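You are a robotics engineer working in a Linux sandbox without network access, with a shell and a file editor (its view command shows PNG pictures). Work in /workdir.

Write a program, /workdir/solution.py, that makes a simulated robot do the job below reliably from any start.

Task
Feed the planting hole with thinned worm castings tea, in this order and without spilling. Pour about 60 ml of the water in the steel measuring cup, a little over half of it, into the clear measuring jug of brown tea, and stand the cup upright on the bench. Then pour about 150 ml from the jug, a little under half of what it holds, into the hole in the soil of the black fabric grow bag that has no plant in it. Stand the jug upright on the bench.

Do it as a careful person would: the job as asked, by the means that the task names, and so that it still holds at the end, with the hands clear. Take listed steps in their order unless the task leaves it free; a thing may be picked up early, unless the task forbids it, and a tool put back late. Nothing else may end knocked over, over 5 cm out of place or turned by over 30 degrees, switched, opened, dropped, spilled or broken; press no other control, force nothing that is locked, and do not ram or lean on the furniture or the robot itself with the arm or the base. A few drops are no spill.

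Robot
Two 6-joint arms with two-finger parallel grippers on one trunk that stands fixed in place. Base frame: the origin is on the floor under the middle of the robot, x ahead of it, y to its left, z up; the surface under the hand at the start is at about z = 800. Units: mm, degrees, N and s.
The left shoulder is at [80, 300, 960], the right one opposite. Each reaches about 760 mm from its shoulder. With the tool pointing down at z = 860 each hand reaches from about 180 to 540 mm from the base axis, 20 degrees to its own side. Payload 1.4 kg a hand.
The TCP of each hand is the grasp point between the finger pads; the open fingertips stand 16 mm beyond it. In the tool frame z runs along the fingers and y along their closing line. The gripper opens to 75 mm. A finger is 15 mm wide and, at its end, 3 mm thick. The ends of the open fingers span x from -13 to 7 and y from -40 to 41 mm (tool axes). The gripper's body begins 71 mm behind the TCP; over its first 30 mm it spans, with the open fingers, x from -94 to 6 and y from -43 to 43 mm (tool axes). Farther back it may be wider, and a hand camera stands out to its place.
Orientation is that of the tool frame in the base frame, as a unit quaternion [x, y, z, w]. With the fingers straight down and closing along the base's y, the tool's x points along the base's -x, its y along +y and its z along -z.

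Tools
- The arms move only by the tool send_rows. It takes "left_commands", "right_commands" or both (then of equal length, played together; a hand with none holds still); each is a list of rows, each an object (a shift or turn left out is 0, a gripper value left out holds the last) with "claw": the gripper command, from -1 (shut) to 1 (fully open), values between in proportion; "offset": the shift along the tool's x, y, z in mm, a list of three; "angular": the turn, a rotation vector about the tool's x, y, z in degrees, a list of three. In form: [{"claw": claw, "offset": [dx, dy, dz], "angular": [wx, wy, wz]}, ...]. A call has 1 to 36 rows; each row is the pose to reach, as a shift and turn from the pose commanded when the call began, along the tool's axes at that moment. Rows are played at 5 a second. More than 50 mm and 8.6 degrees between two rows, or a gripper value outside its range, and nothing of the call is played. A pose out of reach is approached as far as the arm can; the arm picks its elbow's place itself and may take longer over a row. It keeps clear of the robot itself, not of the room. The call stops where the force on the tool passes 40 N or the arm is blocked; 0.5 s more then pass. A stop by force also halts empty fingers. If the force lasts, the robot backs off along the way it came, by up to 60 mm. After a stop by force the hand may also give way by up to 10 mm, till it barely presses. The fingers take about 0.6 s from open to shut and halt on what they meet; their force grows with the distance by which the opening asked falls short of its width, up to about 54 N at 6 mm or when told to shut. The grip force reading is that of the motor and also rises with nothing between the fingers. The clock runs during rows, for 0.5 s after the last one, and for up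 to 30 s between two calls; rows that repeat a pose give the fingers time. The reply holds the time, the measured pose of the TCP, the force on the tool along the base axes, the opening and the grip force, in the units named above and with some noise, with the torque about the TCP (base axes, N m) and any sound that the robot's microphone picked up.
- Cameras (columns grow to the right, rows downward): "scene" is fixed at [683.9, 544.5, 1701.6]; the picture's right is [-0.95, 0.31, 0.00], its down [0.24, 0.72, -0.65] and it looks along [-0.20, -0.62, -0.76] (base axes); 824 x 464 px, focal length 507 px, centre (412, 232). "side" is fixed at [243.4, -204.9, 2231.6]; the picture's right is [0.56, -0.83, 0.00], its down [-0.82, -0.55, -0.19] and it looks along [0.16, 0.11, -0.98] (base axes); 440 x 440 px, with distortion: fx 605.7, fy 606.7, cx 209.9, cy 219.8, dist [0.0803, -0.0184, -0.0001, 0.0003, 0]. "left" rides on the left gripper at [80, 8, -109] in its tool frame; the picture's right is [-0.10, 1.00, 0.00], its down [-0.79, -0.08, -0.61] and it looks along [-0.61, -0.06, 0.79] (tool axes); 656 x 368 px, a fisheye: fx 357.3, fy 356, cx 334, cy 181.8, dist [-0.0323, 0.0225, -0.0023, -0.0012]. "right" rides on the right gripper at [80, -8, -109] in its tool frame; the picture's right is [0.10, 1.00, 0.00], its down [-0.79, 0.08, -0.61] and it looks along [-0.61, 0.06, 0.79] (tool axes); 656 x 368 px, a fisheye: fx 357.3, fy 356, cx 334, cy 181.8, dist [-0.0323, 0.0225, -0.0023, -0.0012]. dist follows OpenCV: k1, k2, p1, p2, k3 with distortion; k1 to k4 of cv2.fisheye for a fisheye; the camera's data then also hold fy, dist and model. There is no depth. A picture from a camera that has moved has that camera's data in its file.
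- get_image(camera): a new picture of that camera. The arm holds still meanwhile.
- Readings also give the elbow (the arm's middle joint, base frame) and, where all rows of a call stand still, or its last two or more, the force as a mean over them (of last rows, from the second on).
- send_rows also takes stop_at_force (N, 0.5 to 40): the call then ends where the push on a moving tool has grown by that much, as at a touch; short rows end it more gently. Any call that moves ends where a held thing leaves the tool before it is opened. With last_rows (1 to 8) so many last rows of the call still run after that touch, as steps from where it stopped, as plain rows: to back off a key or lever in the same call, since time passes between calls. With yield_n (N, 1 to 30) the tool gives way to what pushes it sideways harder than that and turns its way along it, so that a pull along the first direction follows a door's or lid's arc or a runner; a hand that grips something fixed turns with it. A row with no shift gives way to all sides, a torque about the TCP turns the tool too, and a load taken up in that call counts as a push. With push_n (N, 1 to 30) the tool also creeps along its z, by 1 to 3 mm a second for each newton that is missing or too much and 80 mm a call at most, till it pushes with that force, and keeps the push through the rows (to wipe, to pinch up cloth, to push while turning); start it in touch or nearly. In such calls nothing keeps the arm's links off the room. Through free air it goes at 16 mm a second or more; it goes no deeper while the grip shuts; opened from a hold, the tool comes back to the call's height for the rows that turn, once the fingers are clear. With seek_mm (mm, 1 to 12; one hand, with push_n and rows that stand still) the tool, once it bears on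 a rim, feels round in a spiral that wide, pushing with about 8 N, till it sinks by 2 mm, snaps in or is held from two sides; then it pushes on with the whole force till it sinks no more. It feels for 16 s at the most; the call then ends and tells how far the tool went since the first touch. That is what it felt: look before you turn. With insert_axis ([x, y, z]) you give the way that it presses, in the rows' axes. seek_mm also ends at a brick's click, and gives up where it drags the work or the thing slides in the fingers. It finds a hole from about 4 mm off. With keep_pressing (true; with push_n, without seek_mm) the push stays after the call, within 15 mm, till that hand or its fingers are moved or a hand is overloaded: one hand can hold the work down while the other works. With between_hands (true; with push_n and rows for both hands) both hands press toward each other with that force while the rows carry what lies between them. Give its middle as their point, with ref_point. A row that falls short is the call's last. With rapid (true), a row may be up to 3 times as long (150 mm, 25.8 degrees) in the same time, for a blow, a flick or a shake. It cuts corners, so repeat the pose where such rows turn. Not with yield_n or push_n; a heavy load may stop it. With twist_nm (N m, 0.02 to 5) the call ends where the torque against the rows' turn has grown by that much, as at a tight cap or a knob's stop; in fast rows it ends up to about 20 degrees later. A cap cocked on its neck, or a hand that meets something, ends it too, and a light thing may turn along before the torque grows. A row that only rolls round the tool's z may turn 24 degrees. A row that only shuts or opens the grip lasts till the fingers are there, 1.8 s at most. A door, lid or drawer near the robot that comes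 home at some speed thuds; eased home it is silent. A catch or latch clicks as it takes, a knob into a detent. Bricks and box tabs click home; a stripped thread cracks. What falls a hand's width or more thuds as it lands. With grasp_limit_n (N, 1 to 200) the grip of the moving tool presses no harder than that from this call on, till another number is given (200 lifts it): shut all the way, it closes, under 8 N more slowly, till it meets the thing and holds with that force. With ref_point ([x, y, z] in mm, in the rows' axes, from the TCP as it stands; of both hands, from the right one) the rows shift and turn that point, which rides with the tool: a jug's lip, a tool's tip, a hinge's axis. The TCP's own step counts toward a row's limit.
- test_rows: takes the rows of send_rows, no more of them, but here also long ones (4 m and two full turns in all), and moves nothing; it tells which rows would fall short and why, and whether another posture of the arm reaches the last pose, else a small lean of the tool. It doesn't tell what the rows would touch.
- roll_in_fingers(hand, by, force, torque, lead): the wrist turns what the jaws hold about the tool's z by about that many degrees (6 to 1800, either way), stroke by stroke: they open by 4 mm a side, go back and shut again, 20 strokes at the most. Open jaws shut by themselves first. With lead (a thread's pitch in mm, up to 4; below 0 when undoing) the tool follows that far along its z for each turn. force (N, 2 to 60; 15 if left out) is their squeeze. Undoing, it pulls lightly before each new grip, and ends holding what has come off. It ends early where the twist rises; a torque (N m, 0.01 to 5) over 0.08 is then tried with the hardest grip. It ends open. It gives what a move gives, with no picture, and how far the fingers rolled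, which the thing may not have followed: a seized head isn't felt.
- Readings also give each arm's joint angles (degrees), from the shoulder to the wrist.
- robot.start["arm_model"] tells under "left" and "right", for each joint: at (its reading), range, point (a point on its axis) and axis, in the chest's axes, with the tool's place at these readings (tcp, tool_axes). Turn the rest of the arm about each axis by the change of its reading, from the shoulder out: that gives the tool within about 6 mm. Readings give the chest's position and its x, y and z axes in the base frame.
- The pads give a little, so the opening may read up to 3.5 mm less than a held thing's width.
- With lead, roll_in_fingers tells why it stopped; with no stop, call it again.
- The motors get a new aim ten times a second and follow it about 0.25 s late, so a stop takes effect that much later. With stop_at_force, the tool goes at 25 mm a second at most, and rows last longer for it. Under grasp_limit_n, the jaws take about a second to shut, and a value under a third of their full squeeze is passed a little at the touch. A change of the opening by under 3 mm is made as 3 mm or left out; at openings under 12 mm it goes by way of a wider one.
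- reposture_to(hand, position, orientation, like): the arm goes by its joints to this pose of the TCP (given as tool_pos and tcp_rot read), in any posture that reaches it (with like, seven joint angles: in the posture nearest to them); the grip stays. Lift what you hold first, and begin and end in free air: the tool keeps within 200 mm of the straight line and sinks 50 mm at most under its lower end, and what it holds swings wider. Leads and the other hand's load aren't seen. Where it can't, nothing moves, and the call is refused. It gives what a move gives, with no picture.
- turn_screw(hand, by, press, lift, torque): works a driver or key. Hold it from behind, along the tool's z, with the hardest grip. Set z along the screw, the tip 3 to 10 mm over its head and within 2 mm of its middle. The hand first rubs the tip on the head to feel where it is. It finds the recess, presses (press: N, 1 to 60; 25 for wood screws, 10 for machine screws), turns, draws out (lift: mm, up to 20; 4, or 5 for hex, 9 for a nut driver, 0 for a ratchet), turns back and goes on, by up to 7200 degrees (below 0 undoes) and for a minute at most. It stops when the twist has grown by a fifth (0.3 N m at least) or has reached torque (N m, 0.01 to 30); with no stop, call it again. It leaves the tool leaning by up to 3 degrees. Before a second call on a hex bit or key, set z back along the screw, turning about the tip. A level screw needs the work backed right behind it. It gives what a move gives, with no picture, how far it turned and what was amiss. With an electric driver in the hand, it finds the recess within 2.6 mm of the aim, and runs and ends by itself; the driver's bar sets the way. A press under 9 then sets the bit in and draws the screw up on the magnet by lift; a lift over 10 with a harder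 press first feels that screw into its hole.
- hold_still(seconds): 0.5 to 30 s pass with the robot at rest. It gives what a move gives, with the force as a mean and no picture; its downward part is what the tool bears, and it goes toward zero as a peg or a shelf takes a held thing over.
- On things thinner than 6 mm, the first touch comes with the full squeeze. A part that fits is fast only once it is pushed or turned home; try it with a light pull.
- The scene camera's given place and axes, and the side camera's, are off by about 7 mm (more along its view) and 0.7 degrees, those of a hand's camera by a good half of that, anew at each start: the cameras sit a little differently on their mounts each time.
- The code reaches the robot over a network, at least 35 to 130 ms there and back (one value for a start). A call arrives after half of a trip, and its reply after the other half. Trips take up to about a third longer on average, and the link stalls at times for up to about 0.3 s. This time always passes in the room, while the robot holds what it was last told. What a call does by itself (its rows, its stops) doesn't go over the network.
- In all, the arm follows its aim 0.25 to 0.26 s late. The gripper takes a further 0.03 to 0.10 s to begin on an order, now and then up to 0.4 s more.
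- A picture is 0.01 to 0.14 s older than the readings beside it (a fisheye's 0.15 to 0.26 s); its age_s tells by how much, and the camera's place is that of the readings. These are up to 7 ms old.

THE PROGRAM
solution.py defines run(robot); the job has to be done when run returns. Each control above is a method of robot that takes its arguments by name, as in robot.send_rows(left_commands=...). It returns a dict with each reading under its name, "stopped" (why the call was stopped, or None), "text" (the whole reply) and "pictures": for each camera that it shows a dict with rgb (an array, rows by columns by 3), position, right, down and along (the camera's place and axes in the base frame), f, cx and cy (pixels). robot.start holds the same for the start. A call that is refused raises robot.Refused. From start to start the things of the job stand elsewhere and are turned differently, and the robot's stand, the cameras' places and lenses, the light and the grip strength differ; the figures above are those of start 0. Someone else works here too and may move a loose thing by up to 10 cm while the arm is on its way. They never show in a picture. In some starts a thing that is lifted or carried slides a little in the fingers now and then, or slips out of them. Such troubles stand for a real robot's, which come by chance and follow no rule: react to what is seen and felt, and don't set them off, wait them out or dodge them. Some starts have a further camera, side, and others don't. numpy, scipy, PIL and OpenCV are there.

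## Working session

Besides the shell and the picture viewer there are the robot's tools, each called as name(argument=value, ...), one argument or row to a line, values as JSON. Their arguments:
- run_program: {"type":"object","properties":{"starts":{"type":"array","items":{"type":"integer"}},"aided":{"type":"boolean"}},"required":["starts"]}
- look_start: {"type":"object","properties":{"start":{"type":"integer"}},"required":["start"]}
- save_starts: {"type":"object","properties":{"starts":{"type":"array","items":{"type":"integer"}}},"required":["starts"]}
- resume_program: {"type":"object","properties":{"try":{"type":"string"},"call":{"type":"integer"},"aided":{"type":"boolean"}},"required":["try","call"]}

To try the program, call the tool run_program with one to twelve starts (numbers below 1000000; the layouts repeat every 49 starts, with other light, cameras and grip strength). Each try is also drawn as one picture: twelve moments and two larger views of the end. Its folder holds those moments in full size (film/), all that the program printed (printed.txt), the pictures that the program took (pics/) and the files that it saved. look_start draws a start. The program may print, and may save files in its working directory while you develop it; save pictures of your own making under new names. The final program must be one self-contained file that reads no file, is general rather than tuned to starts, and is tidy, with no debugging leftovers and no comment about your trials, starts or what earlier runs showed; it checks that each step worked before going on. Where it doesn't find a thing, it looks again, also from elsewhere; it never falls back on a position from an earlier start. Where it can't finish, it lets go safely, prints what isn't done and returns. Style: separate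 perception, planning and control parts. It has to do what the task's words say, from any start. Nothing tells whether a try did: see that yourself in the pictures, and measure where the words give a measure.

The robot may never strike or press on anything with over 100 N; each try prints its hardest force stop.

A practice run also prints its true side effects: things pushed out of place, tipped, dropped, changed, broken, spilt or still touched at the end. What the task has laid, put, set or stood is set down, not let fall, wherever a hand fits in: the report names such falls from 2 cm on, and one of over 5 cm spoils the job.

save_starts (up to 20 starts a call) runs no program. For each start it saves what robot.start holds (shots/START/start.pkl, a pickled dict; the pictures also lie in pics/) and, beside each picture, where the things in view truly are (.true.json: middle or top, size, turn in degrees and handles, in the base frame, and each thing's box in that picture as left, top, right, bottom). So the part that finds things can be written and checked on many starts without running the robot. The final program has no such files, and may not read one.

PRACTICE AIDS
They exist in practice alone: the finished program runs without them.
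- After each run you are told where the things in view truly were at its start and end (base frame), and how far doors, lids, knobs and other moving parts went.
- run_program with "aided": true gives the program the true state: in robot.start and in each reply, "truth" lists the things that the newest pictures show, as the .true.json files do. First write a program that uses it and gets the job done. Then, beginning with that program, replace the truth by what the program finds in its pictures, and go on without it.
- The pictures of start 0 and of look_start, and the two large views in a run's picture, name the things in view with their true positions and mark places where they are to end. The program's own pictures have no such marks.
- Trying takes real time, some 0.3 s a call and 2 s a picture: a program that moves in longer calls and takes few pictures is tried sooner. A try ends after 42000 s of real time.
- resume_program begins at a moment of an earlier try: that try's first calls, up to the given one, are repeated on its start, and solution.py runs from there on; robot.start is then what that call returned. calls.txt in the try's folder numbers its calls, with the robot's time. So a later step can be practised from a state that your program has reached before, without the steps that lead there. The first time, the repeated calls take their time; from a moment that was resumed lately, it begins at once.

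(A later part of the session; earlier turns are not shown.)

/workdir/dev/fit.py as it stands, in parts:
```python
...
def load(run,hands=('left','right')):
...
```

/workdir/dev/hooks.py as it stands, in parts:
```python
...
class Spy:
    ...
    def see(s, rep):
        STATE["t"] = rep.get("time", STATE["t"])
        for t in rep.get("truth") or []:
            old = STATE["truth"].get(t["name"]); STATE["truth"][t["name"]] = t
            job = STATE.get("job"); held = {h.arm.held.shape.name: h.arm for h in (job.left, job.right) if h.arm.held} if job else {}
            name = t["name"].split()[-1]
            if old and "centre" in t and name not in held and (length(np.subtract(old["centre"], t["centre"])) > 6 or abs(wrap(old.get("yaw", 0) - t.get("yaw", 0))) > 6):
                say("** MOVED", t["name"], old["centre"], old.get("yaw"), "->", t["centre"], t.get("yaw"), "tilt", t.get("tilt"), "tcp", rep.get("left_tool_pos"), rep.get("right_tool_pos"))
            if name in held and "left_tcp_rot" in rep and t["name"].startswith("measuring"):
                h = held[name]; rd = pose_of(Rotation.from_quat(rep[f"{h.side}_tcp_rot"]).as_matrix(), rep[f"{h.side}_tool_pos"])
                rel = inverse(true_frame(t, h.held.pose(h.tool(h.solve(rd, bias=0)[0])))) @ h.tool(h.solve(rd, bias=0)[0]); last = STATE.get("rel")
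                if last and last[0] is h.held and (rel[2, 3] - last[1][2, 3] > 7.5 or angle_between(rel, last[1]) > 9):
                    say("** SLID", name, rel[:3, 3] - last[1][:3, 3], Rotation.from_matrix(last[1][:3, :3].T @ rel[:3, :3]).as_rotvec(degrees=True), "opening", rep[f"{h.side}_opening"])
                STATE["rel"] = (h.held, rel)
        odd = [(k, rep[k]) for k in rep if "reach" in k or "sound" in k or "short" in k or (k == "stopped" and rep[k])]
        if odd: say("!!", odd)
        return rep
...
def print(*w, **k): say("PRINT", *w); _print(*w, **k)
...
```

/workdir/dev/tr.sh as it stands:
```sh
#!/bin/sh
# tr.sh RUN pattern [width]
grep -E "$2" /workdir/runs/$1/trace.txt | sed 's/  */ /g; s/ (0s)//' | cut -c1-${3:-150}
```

View /tmp/m.png

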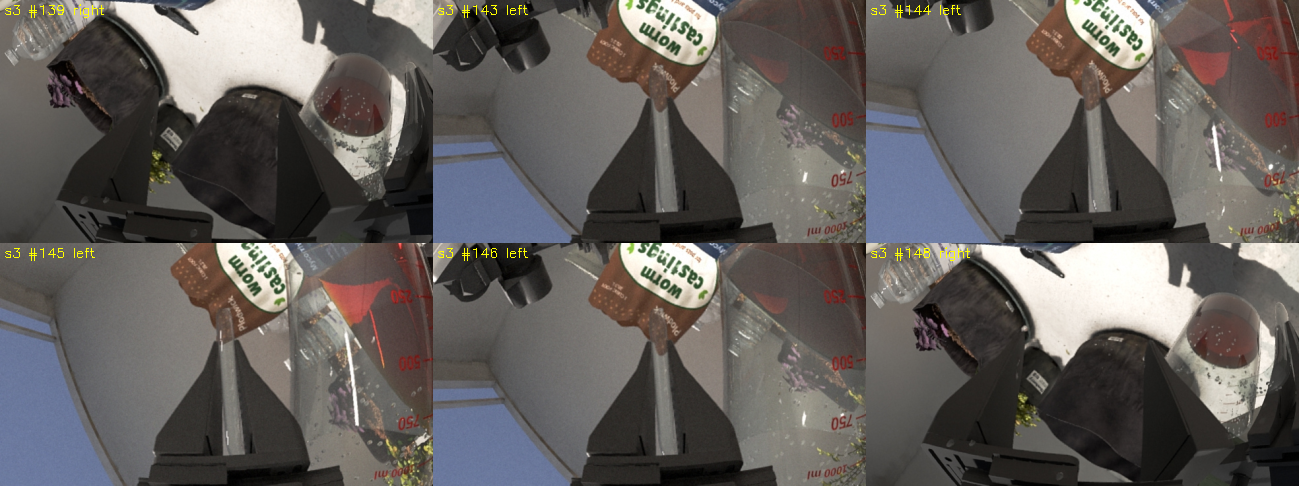

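```bash
cd /workdir
cat > dev/bagmoves.py <<'E'
import sys,pickle; 
for run in sys.argv[1:]:
    L=pickle.load(open(f'/workdir/runs/{run}/log.pkl','rb'));last=None;out=[]
    for i,e in enumerate(L):
        t=e['truth'].get('open grow bag')
        if t and (last is None or t['centre']!=last): out.append(f"#{i} {e['tag']} {t['centre'][:2]}");last=t['centre']
    print(run,*out)
E
python3 dev/bagmoves.py 026_start{12,20,2,1}; for s in 1 3 8 34 2; do echo == $s; dev/tr.sh 026_start$s "MOVED measuring cup|fit cup|grip +right +[0-9]\.|take right cup|opening right|Held up: the cup" 140 | sed 's/ TRUE.*//; s/tcp \[[^]]*\]//; s/measuring //; s/\.0//g' | head -$([ $s = 34 ] && echo 22 || echo 7); done; grep -h "NO PATH" runs/026_*/trace.txt | wc -l
```

```text
026_start12 #0 0s [550.0, 171.0] #2 15s [550.0, 170.0] #70 511s [550.0, 169.0] #75 548s [549.0, 169.0] #77 563s [549.0, 168.0]
026_start20 #0 0s [550.0, 221.0] #68 525s [550.0, 220.0] #82 625s [550.0, 219.0] #86 666s [549.0, 219.0]
026_start2 #0 0s [600.0, 171.0] #149 1346s [600.0, 170.0] #161 1429s [600.0, 169.0] #166 1471s [599.0, 169.0] #167 1489s [599.0, 168.0]
026_start1 #0 0s [500.0, 221.0] #150 1337s [500.0, 220.0]
== 1
 162.3 fit cup pic 18 0.61 [-1.2 3.4 -1.2] ang 3 tilt 0>0.3 (0.4s)
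 173.6 fit cup pic 19 0.68 [-1.5 2.2 -0.9] ang 4 tilt 0>1 (0.3s)
 184 ** MOVED cup [322, -68, 826] 73 -> [336, -65, 827] 61 tilt 2  [333, -127, 844
 184 grip right 4.8
 188.7 fit cup pic 20 0.69 [7.3 4.4 1.5] ang 18 tilt 0.3>1.1 (0.3s)
 188.7 take right cup grip az -125 lean 14 q [ 32.3 7.3 113.5 42.5 -0.6 -3.1] (1s)
 209.4 fit cup pic 26 0.66 [-0.3 1.4 -1. ] ang 12 tilt 11.9>10.1 (0.4s)
== 3
 131.2 fit cup pic 17 0.61 [-1.8 -0.3 -2.3] ang 1 tilt 0>0.7 (0.4s)
 137 fit cup pic 18 0.55 [-1. -2.2 -1.6] ang 3 tilt 0>1.7 (0.3s)
 147.9 ** MOVED cup [370, -102, 826] 159 -> [375, -105, 826] 168 tilt 1  [398.5, -72.4, 
 147.9 grip right 6.3
 152.5 fit cup pic 19 0.63 [ 4.3 3.7 -0. ] ang 6 tilt 0.1>2.1 (0.3s)
 152.5 take right cup grip az -48 lean 43 q [ 38.7 3.1 127.5 2.3 14.5 10.7] (1s)
 170.3 opening right 6.1 4.8 tilt 12 move
== 8
 140.8 fit cup pic 18 0.58 [ 0.9 -0.8 -2.1] ang 2 tilt 0>0.5 (0.3s)
 152.1 fit cup pic 19 0.53 [ 1.3 -1.1 -1.8] ang 1 tilt 0>0.7 (0.3s)
 158.6 ** MOVED cup [335, -126, 826] -55 -> [335, -130, 826] -65 tilt 1  [303.2, -125.6,
 158.6 grip right 4.6
 164.7 fit cup pic 20 0.70 [ 7.7 -0.4 0.2] ang 2 tilt 0.2>1.3 (0.3s)
 164.7 take right cup grip az -64 lean 24 q [ 37.6 -0.7 122.9 41. 15.2 50.3] (1s)
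 184.7 fit cup pic 26 0.70 [ 2.3 1.2 -3. ] ang 3 tilt 12.3>11.4 (0.4s)
== 34
 156.5 fit cup pic 18 0.49 [-4.8 5.3 -1.5] ang 1 tilt 0>1.4 (0.4s)
 156.5 PRINT Held up: the cup does not show where it was.
 197.8 fit cup pic 21 0.54 [-5.3 6.2 -2.2] ang 2 tilt 0>1.7 (0.3s)
 203.3 fit cup pic 22 0.58 [-4. 3.7 -1.9] ang 3 tilt 0>2.3 (0.3s)
 208.1 grip right 5
 212.7 opening right 5 1.9 tilt 0 slide
 214.1 fit cup pic 23 0.53 [ -1.5 15.7 -33.8] ang 13 tilt 0.1>3.6 (0.3s)
 214.1 PRINT Held up: the cup has slid in the fingers.
 228 fit cup pic 25 0.47 [ 5.6 8.5 -30.8] ang 7 tilt 0.3>7.5 (0.3s)
 285 fit cup pic 30 0.48 [-4.1 3.4 -2.5] ang 2 tilt 0>1 (0.4s)
 290.6 fit cup pic 31 0.54 [-4. 2.9 -1.4] ang 4 tilt 0>1.5 (0.3s)
 304.1 grip right 5.6
 314.2 fit cup pic 32 0.64 [ 2.9 6.2 -2.9] ang 4 tilt 0.2>4 (0.3s)
 314.2 take right cup grip az 43 lean 31 q [ 28.3 15.4 107.7 29.7 -21. -27.6] (1s)
 338.2 fit cup pic 38 0.51 [ 6.1 0.8 -10.7] ang 3 tilt 12.1>13.3 (0.4s)
 341.4 fit cup pic 39 0.49 [10.1 -1.3 -8.8] ang 3 tilt 27.4>28.3 (0.4s)
 366.3 fit cup pic 43 0.50 [ 8.2 2.5 -12.3] ang 2 tilt 12.4>14.1 (0.4s)
 370.9 opening right 5.3 4 tilt 37 h
 370.9 fit cup pic 44 0.52 [14. -2.8 -9.5] ang 7 tilt 37>38.1 (0.4s)
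 374.7 PRINT Held up: the cup has slid in the fingers.
 390.4 opening right 4 3.1 tilt 0 move
 390.4 fit cup pic 47 0.58 [ 2.1 5.5 -11.1] ang 14 tilt 0.1>5.3 (0.4s)
== 2
 121 fit cup pic 17 0.52 [ 0.9 3.2 -1.2] ang 2 tilt 0>0.2 (0.4s)
 128 fit cup pic 18 0.52 [ 3.2 0.1 -1.4] ang 3 tilt 0>0.4 (0.4s)
 134.4 ** MOVED cup [413, -133, 826] -25 -> [421, -127, 826] -17 tilt 0  [385, -79.1, 
 134.4 grip right 5
 139.1 fit cup pic 19 0.58 [ 8. 3.6 -2.3] ang 11 tilt 0.6>3.2 (0.3s)
 139.1 take right cup grip az 111 lean 33 q [ 41.3 15.9 106.7 35.2 26.4 41.7] (1s)
 159.1 fit cup pic 25 0.72 [-0.6 -3.8 -0.9] ang 8 tilt 12>9.4 (0.3s)
3
```

```bash
cd /workdir && wc -l src/*.py && cat src/a_geometry.py src/b_robot.py
```

```text
  119 src/a_geometry.py
   86 src/b_robot.py
  108 src/c_shapes.py
  512 src/d_perception.py
  513 src/e_planning.py
  251 src/f_control.py
  355 src/g_job.py
 1944 total
"""Thin the worm castings tea with water from the cup, then feed the planting hole with it.

Parts: geometry, the robot's model, the things' shapes, perception, planning, control, the job.
Lengths are in mm, angles in degrees and volumes in ml; a pose is a 4 x 4 matrix.
"""
from copy import copy
from dataclasses import dataclass
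from functools import cached_property

import cv2
import numpy as np
from scipy import ndimage
from scipy.spatial.transform import Rotation


class Trouble(Exception):
    """A step could not be done."""


# ======================================================================================
# Geometry. The functions also take stacks of angles, points and poses.
# ======================================================================================

def shift(x, y, z):
    offset = np.stack(np.broadcast_arrays(x, y, z), -1)
    pose = np.tile(np.eye(4), offset.shape[:-1] + (1, 1))
    pose[..., :3, 3] = offset
    return pose


def turn(axis, degrees):
    i, j = {"x": (1, 2), "y": (2, 0), "z": (0, 1)}[axis]
    angle = np.radians(degrees)
    pose = np.tile(np.eye(4), np.shape(angle) + (1, 1))
    pose[..., i, i] = pose[..., j, j] = np.cos(angle)
    pose[..., j, i] = np.sin(angle)
    pose[..., i, j] = -np.sin(angle)
    return pose


def pose_of(axes, origin):
    pose = np.eye(4)
    pose[:3, :3], pose[:3, 3] = axes, origin
    return pose


def nudge(six):
    """The pose of a shift followed by a rotation vector."""
    if np.ndim(six) == 1:
        return pose_of(cv2.Rodrigues(np.radians(six[3:]))[0], six[:3])
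    poses = shift(*six[:, :3].T)
    poses[:, :3, :3] = Rotation.from_rotvec(six[:, 3:], degrees=True).as_matrix()
    return poses


def inverse(pose):
    back = np.zeros_like(pose)
    back[..., :3, :3] = np.swapaxes(pose[..., :3, :3], -1, -2)
    back[..., :3, 3] = -(back[..., :3, :3] @ pose[..., :3, 3:])[..., 0]
    back[..., 3, 3] = 1
    return back


def place(pose, points):
    """Points (n x 3) of a pose's frame, in the frame that the pose is given in."""
    return np.asarray(points, float) @ np.swapaxes(pose[..., :3, :3], -1, -2) + pose[..., None, :3, 3]


def length(vectors):
    return np.linalg.norm(vectors, axis=-1)


def wrap(degrees):
    return (degrees + 180) % 360 - 180


def bearing(vector):
    return np.degrees(np.arctan2(vector[..., 1], vector[..., 0]))


def tilt_of(pose):
    return np.degrees(np.arccos(np.clip(pose[..., 2, 2], -1, 1)))


def angle_between(a, b):
    trace = (a[..., :3, :3] * b[..., :3, :3]).sum((-1, -2))
    return np.degrees(np.arccos(np.clip((trace - 1) / 2, -1, 1)))


def apart(a, b):
    """The distance over the ground between two poses."""
    return length(a[..., :2, 3] - b[..., :2, 3])


def polar(radius, degrees, z):
    angle = np.radians(degrees)
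    return np.stack(np.broadcast_arrays(radius * np.cos(angle), radius * np.sin(angle), z), -1)


def circle(radius, z, count):
    return polar(radius, np.arange(count) * 360 / count, z)


def grid(*axes):
    """Every combination of the axes' values, as one flat array per axis."""
    return [a.ravel() for a in np.meshgrid(*axes, indexing="ij")]


def blend(a, b, count=12):
    """Poses on the straight way from one pose to another."""
    spin = Rotation.from_matrix(a[:3, :3].T @ b[:3, :3]).as_rotvec()
    return np.array([pose_of(a[:3, :3] @ cv2.Rodrigues(spin * u)[0], a[:3, 3] * (1 - u) + b[:3, 3] * u)
                     for u in np.linspace(0, 1, count)])


def resample(path, known, wanted):
    return np.stack([np.interp(wanted, known, column) for column in np.transpose(path)], -1)


# ======================================================================================
# The robot's model
# ======================================================================================

UPPER_ARM, FOREARM, ELBOW_BEND, WRIST, HAND_LENGTH, HAND_OFFSET = 264.0, 252.3, 13.75, 75.0, 165.3, 44.0
SHOULDER_OFFSET = 20.0
JOINT_LOW = np.array([-148, -88, 18, -88, -80, -118.0])
JOINT_HIGH = np.array([148, 118, 175, 88, 80, 118.0])
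FULL_OPENING = 75.0

# Balls (x, y, z, radius) that cover the arm, each in its link's frame; a finger's y counts from its pad.
UPPER_ARM_BALLS = np.array([(0, 0, 120, 50), (0, 0, 190, 50), (0, 0, 264, 65.0)])
FOREARM_BALLS = np.array([(-40, 0, 50, 55), (-35, 0, 120, 48), (-18, 0, 185, 45), (0, 0, 252, 48.0)])
WRIST_BALLS = np.array([(0, 0, 40, 42), (0, 0, 75, 42), (-45, 0, 75, 38.0)])
HAND_BALLS = np.array([(-44, 0, -125, 36), (-72, 25, -86, 24), (-72, -25, -86, 24), (-15, 28, -86, 24),
                       (-15, -28, -86, 24), (-12, 0, -84, 24), (85, 0, -109, 26), (48, 0, -122, 14),
                       (14, 0, -125, 14.0)])
FINGER_BALLS = np.array([(-64, 18, -62, 26), (-18, 20, -58, 26), (-38, 12, -36, 18), (-13, 14, -32, 19),
                         (-7, 7, -10, 13), (-2, 2, 8, 9.0)])


class Arm:
    """Kinematics and state of one arm. Joint angles are the motors'; the links stand `bias` from them."""

    def __init__(self, side):
        self.side = side
        self.sign = 1 if side == "right" else -1
        self.base = np.array([60.0, -300.0 * self.sign, 960.0])
        self.bias = np.zeros(6)
        self.q, self.opening, self.held = np.zeros(6), FULL_OPENING, None

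    def frames(self, q, bias=None):
        """Frames of the upper arm, forearm, wrist, hand and tool."""
        q = np.moveaxis(q + (self.bias if bias is None else bias), -1, 0)
        upper = shift(*self.base) @ turn("z", q[0]) @ shift(SHOULDER_OFFSET, 0, 0) @ turn("y", q[1])
        fore = upper @ shift(0, 0, UPPER_ARM) @ turn("y", q[2] - ELBOW_BEND)
        wrist = fore @ shift(0, 0, FOREARM) @ turn("y", q[3] + ELBOW_BEND)
        hand = wrist @ shift(0, 0, WRIST) @ turn("x", q[4])
        return upper, fore, wrist, hand, hand @ turn("z", q[5]) @ shift(HAND_OFFSET, 0, HAND_LENGTH)

    def tool(self, q, bias=None):
        return self.frames(q, bias)[-1]

    def solve(self, tool, bias=None):
        """Joint angles for a tool pose, and how far (in degrees) they are from any limit."""
        axes = tool[..., :3, :3]
        wrist = tool[..., :3, 3] - axes @ [HAND_OFFSET, 0, HAND_LENGTH] - self.base
        yaw = np.radians(bearing(wrist))
        out, across = polar(1, np.degrees(yaw), 0), polar(1, np.degrees(yaw) + 90, 0)
        fingers = axes[..., 2]
        swing = -np.arcsin(np.clip((fingers * across).sum(-1), -1, 1))
        pitch = np.arctan2((fingers * out).sum(-1), fingers[..., 2])
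        pitch = np.where(pitch < -0.5, pitch + 2 * np.pi, pitch)
        unrolled = polar(np.cos(pitch), np.degrees(yaw), -np.sin(pitch))
        roll = np.arctan2(-(unrolled * axes[..., 1]).sum(-1), (unrolled * axes[..., 0]).sum(-1))
        far = length(wrist[..., :2]) - SHOULDER_OFFSET - WRIST * np.sin(pitch)
        high = wrist[..., 2] - WRIST * np.cos(pitch)
        span = np.hypot(far, high)
        elbow = np.arccos(np.clip((span ** 2 - UPPER_ARM ** 2 - FOREARM ** 2) / (2 * UPPER_ARM * FOREARM), -1, 1))
        shoulder = np.arctan2(far, high) - np.arctan2(FOREARM * np.sin(elbow), UPPER_ARM + FOREARM * np.cos(elbow))
        q = np.degrees(np.stack([yaw, shoulder, elbow, pitch - shoulder - elbow, swing, roll], -1))
        q = q + [0, 0, ELBOW_BEND, -ELBOW_BEND, 0, 0] - (self.bias if bias is None else bias)
        return q, np.where(span < UPPER_ARM + FOREARM, self.leeway(q).min(-1), -90)

    @staticmethod
    def leeway(q):
        return np.minimum(q - JOINT_LOW, JOINT_HIGH - q)

    def balls(self, q, opening=None):
        """Centres and radii of the balls that cover the arm; the fingers' come last."""
        upper, fore, wrist, _, tool = self.frames(q)
        finger = FINGER_BALLS + [0, (self.opening if opening is None else opening) / 2, 0, 0]
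        parts = [(upper, UPPER_ARM_BALLS), (fore, FOREARM_BALLS), (wrist, WRIST_BALLS), (tool, HAND_BALLS),
                 (tool, finger), (tool, finger * [1, -1, 1, 1])]
        return (np.concatenate([place(frame, balls[:, :3]) for frame, balls in parts], -2),
                np.concatenate([balls[:, 3] for _, balls in parts]))

    def torques(self, q, weight, point):
        """The joint torques (N m) that bear a weight (N) at a point of the tool frame."""
        upper, fore, wrist, hand, tool = self.frames(q)
        at = place(tool, [point])[..., 0, :]
        hinges = ((upper, 1), (fore, 1), (wrist, 1), (hand, 0), (hand, 2))
        levers = [np.cross(link[..., :3, axis], at - link[..., :3, 3])[..., 2] for link, axis in hinges]
        return np.stack([0 * levers[0]] + levers, -1) * np.asarray(weight)[..., None] / 1000
```

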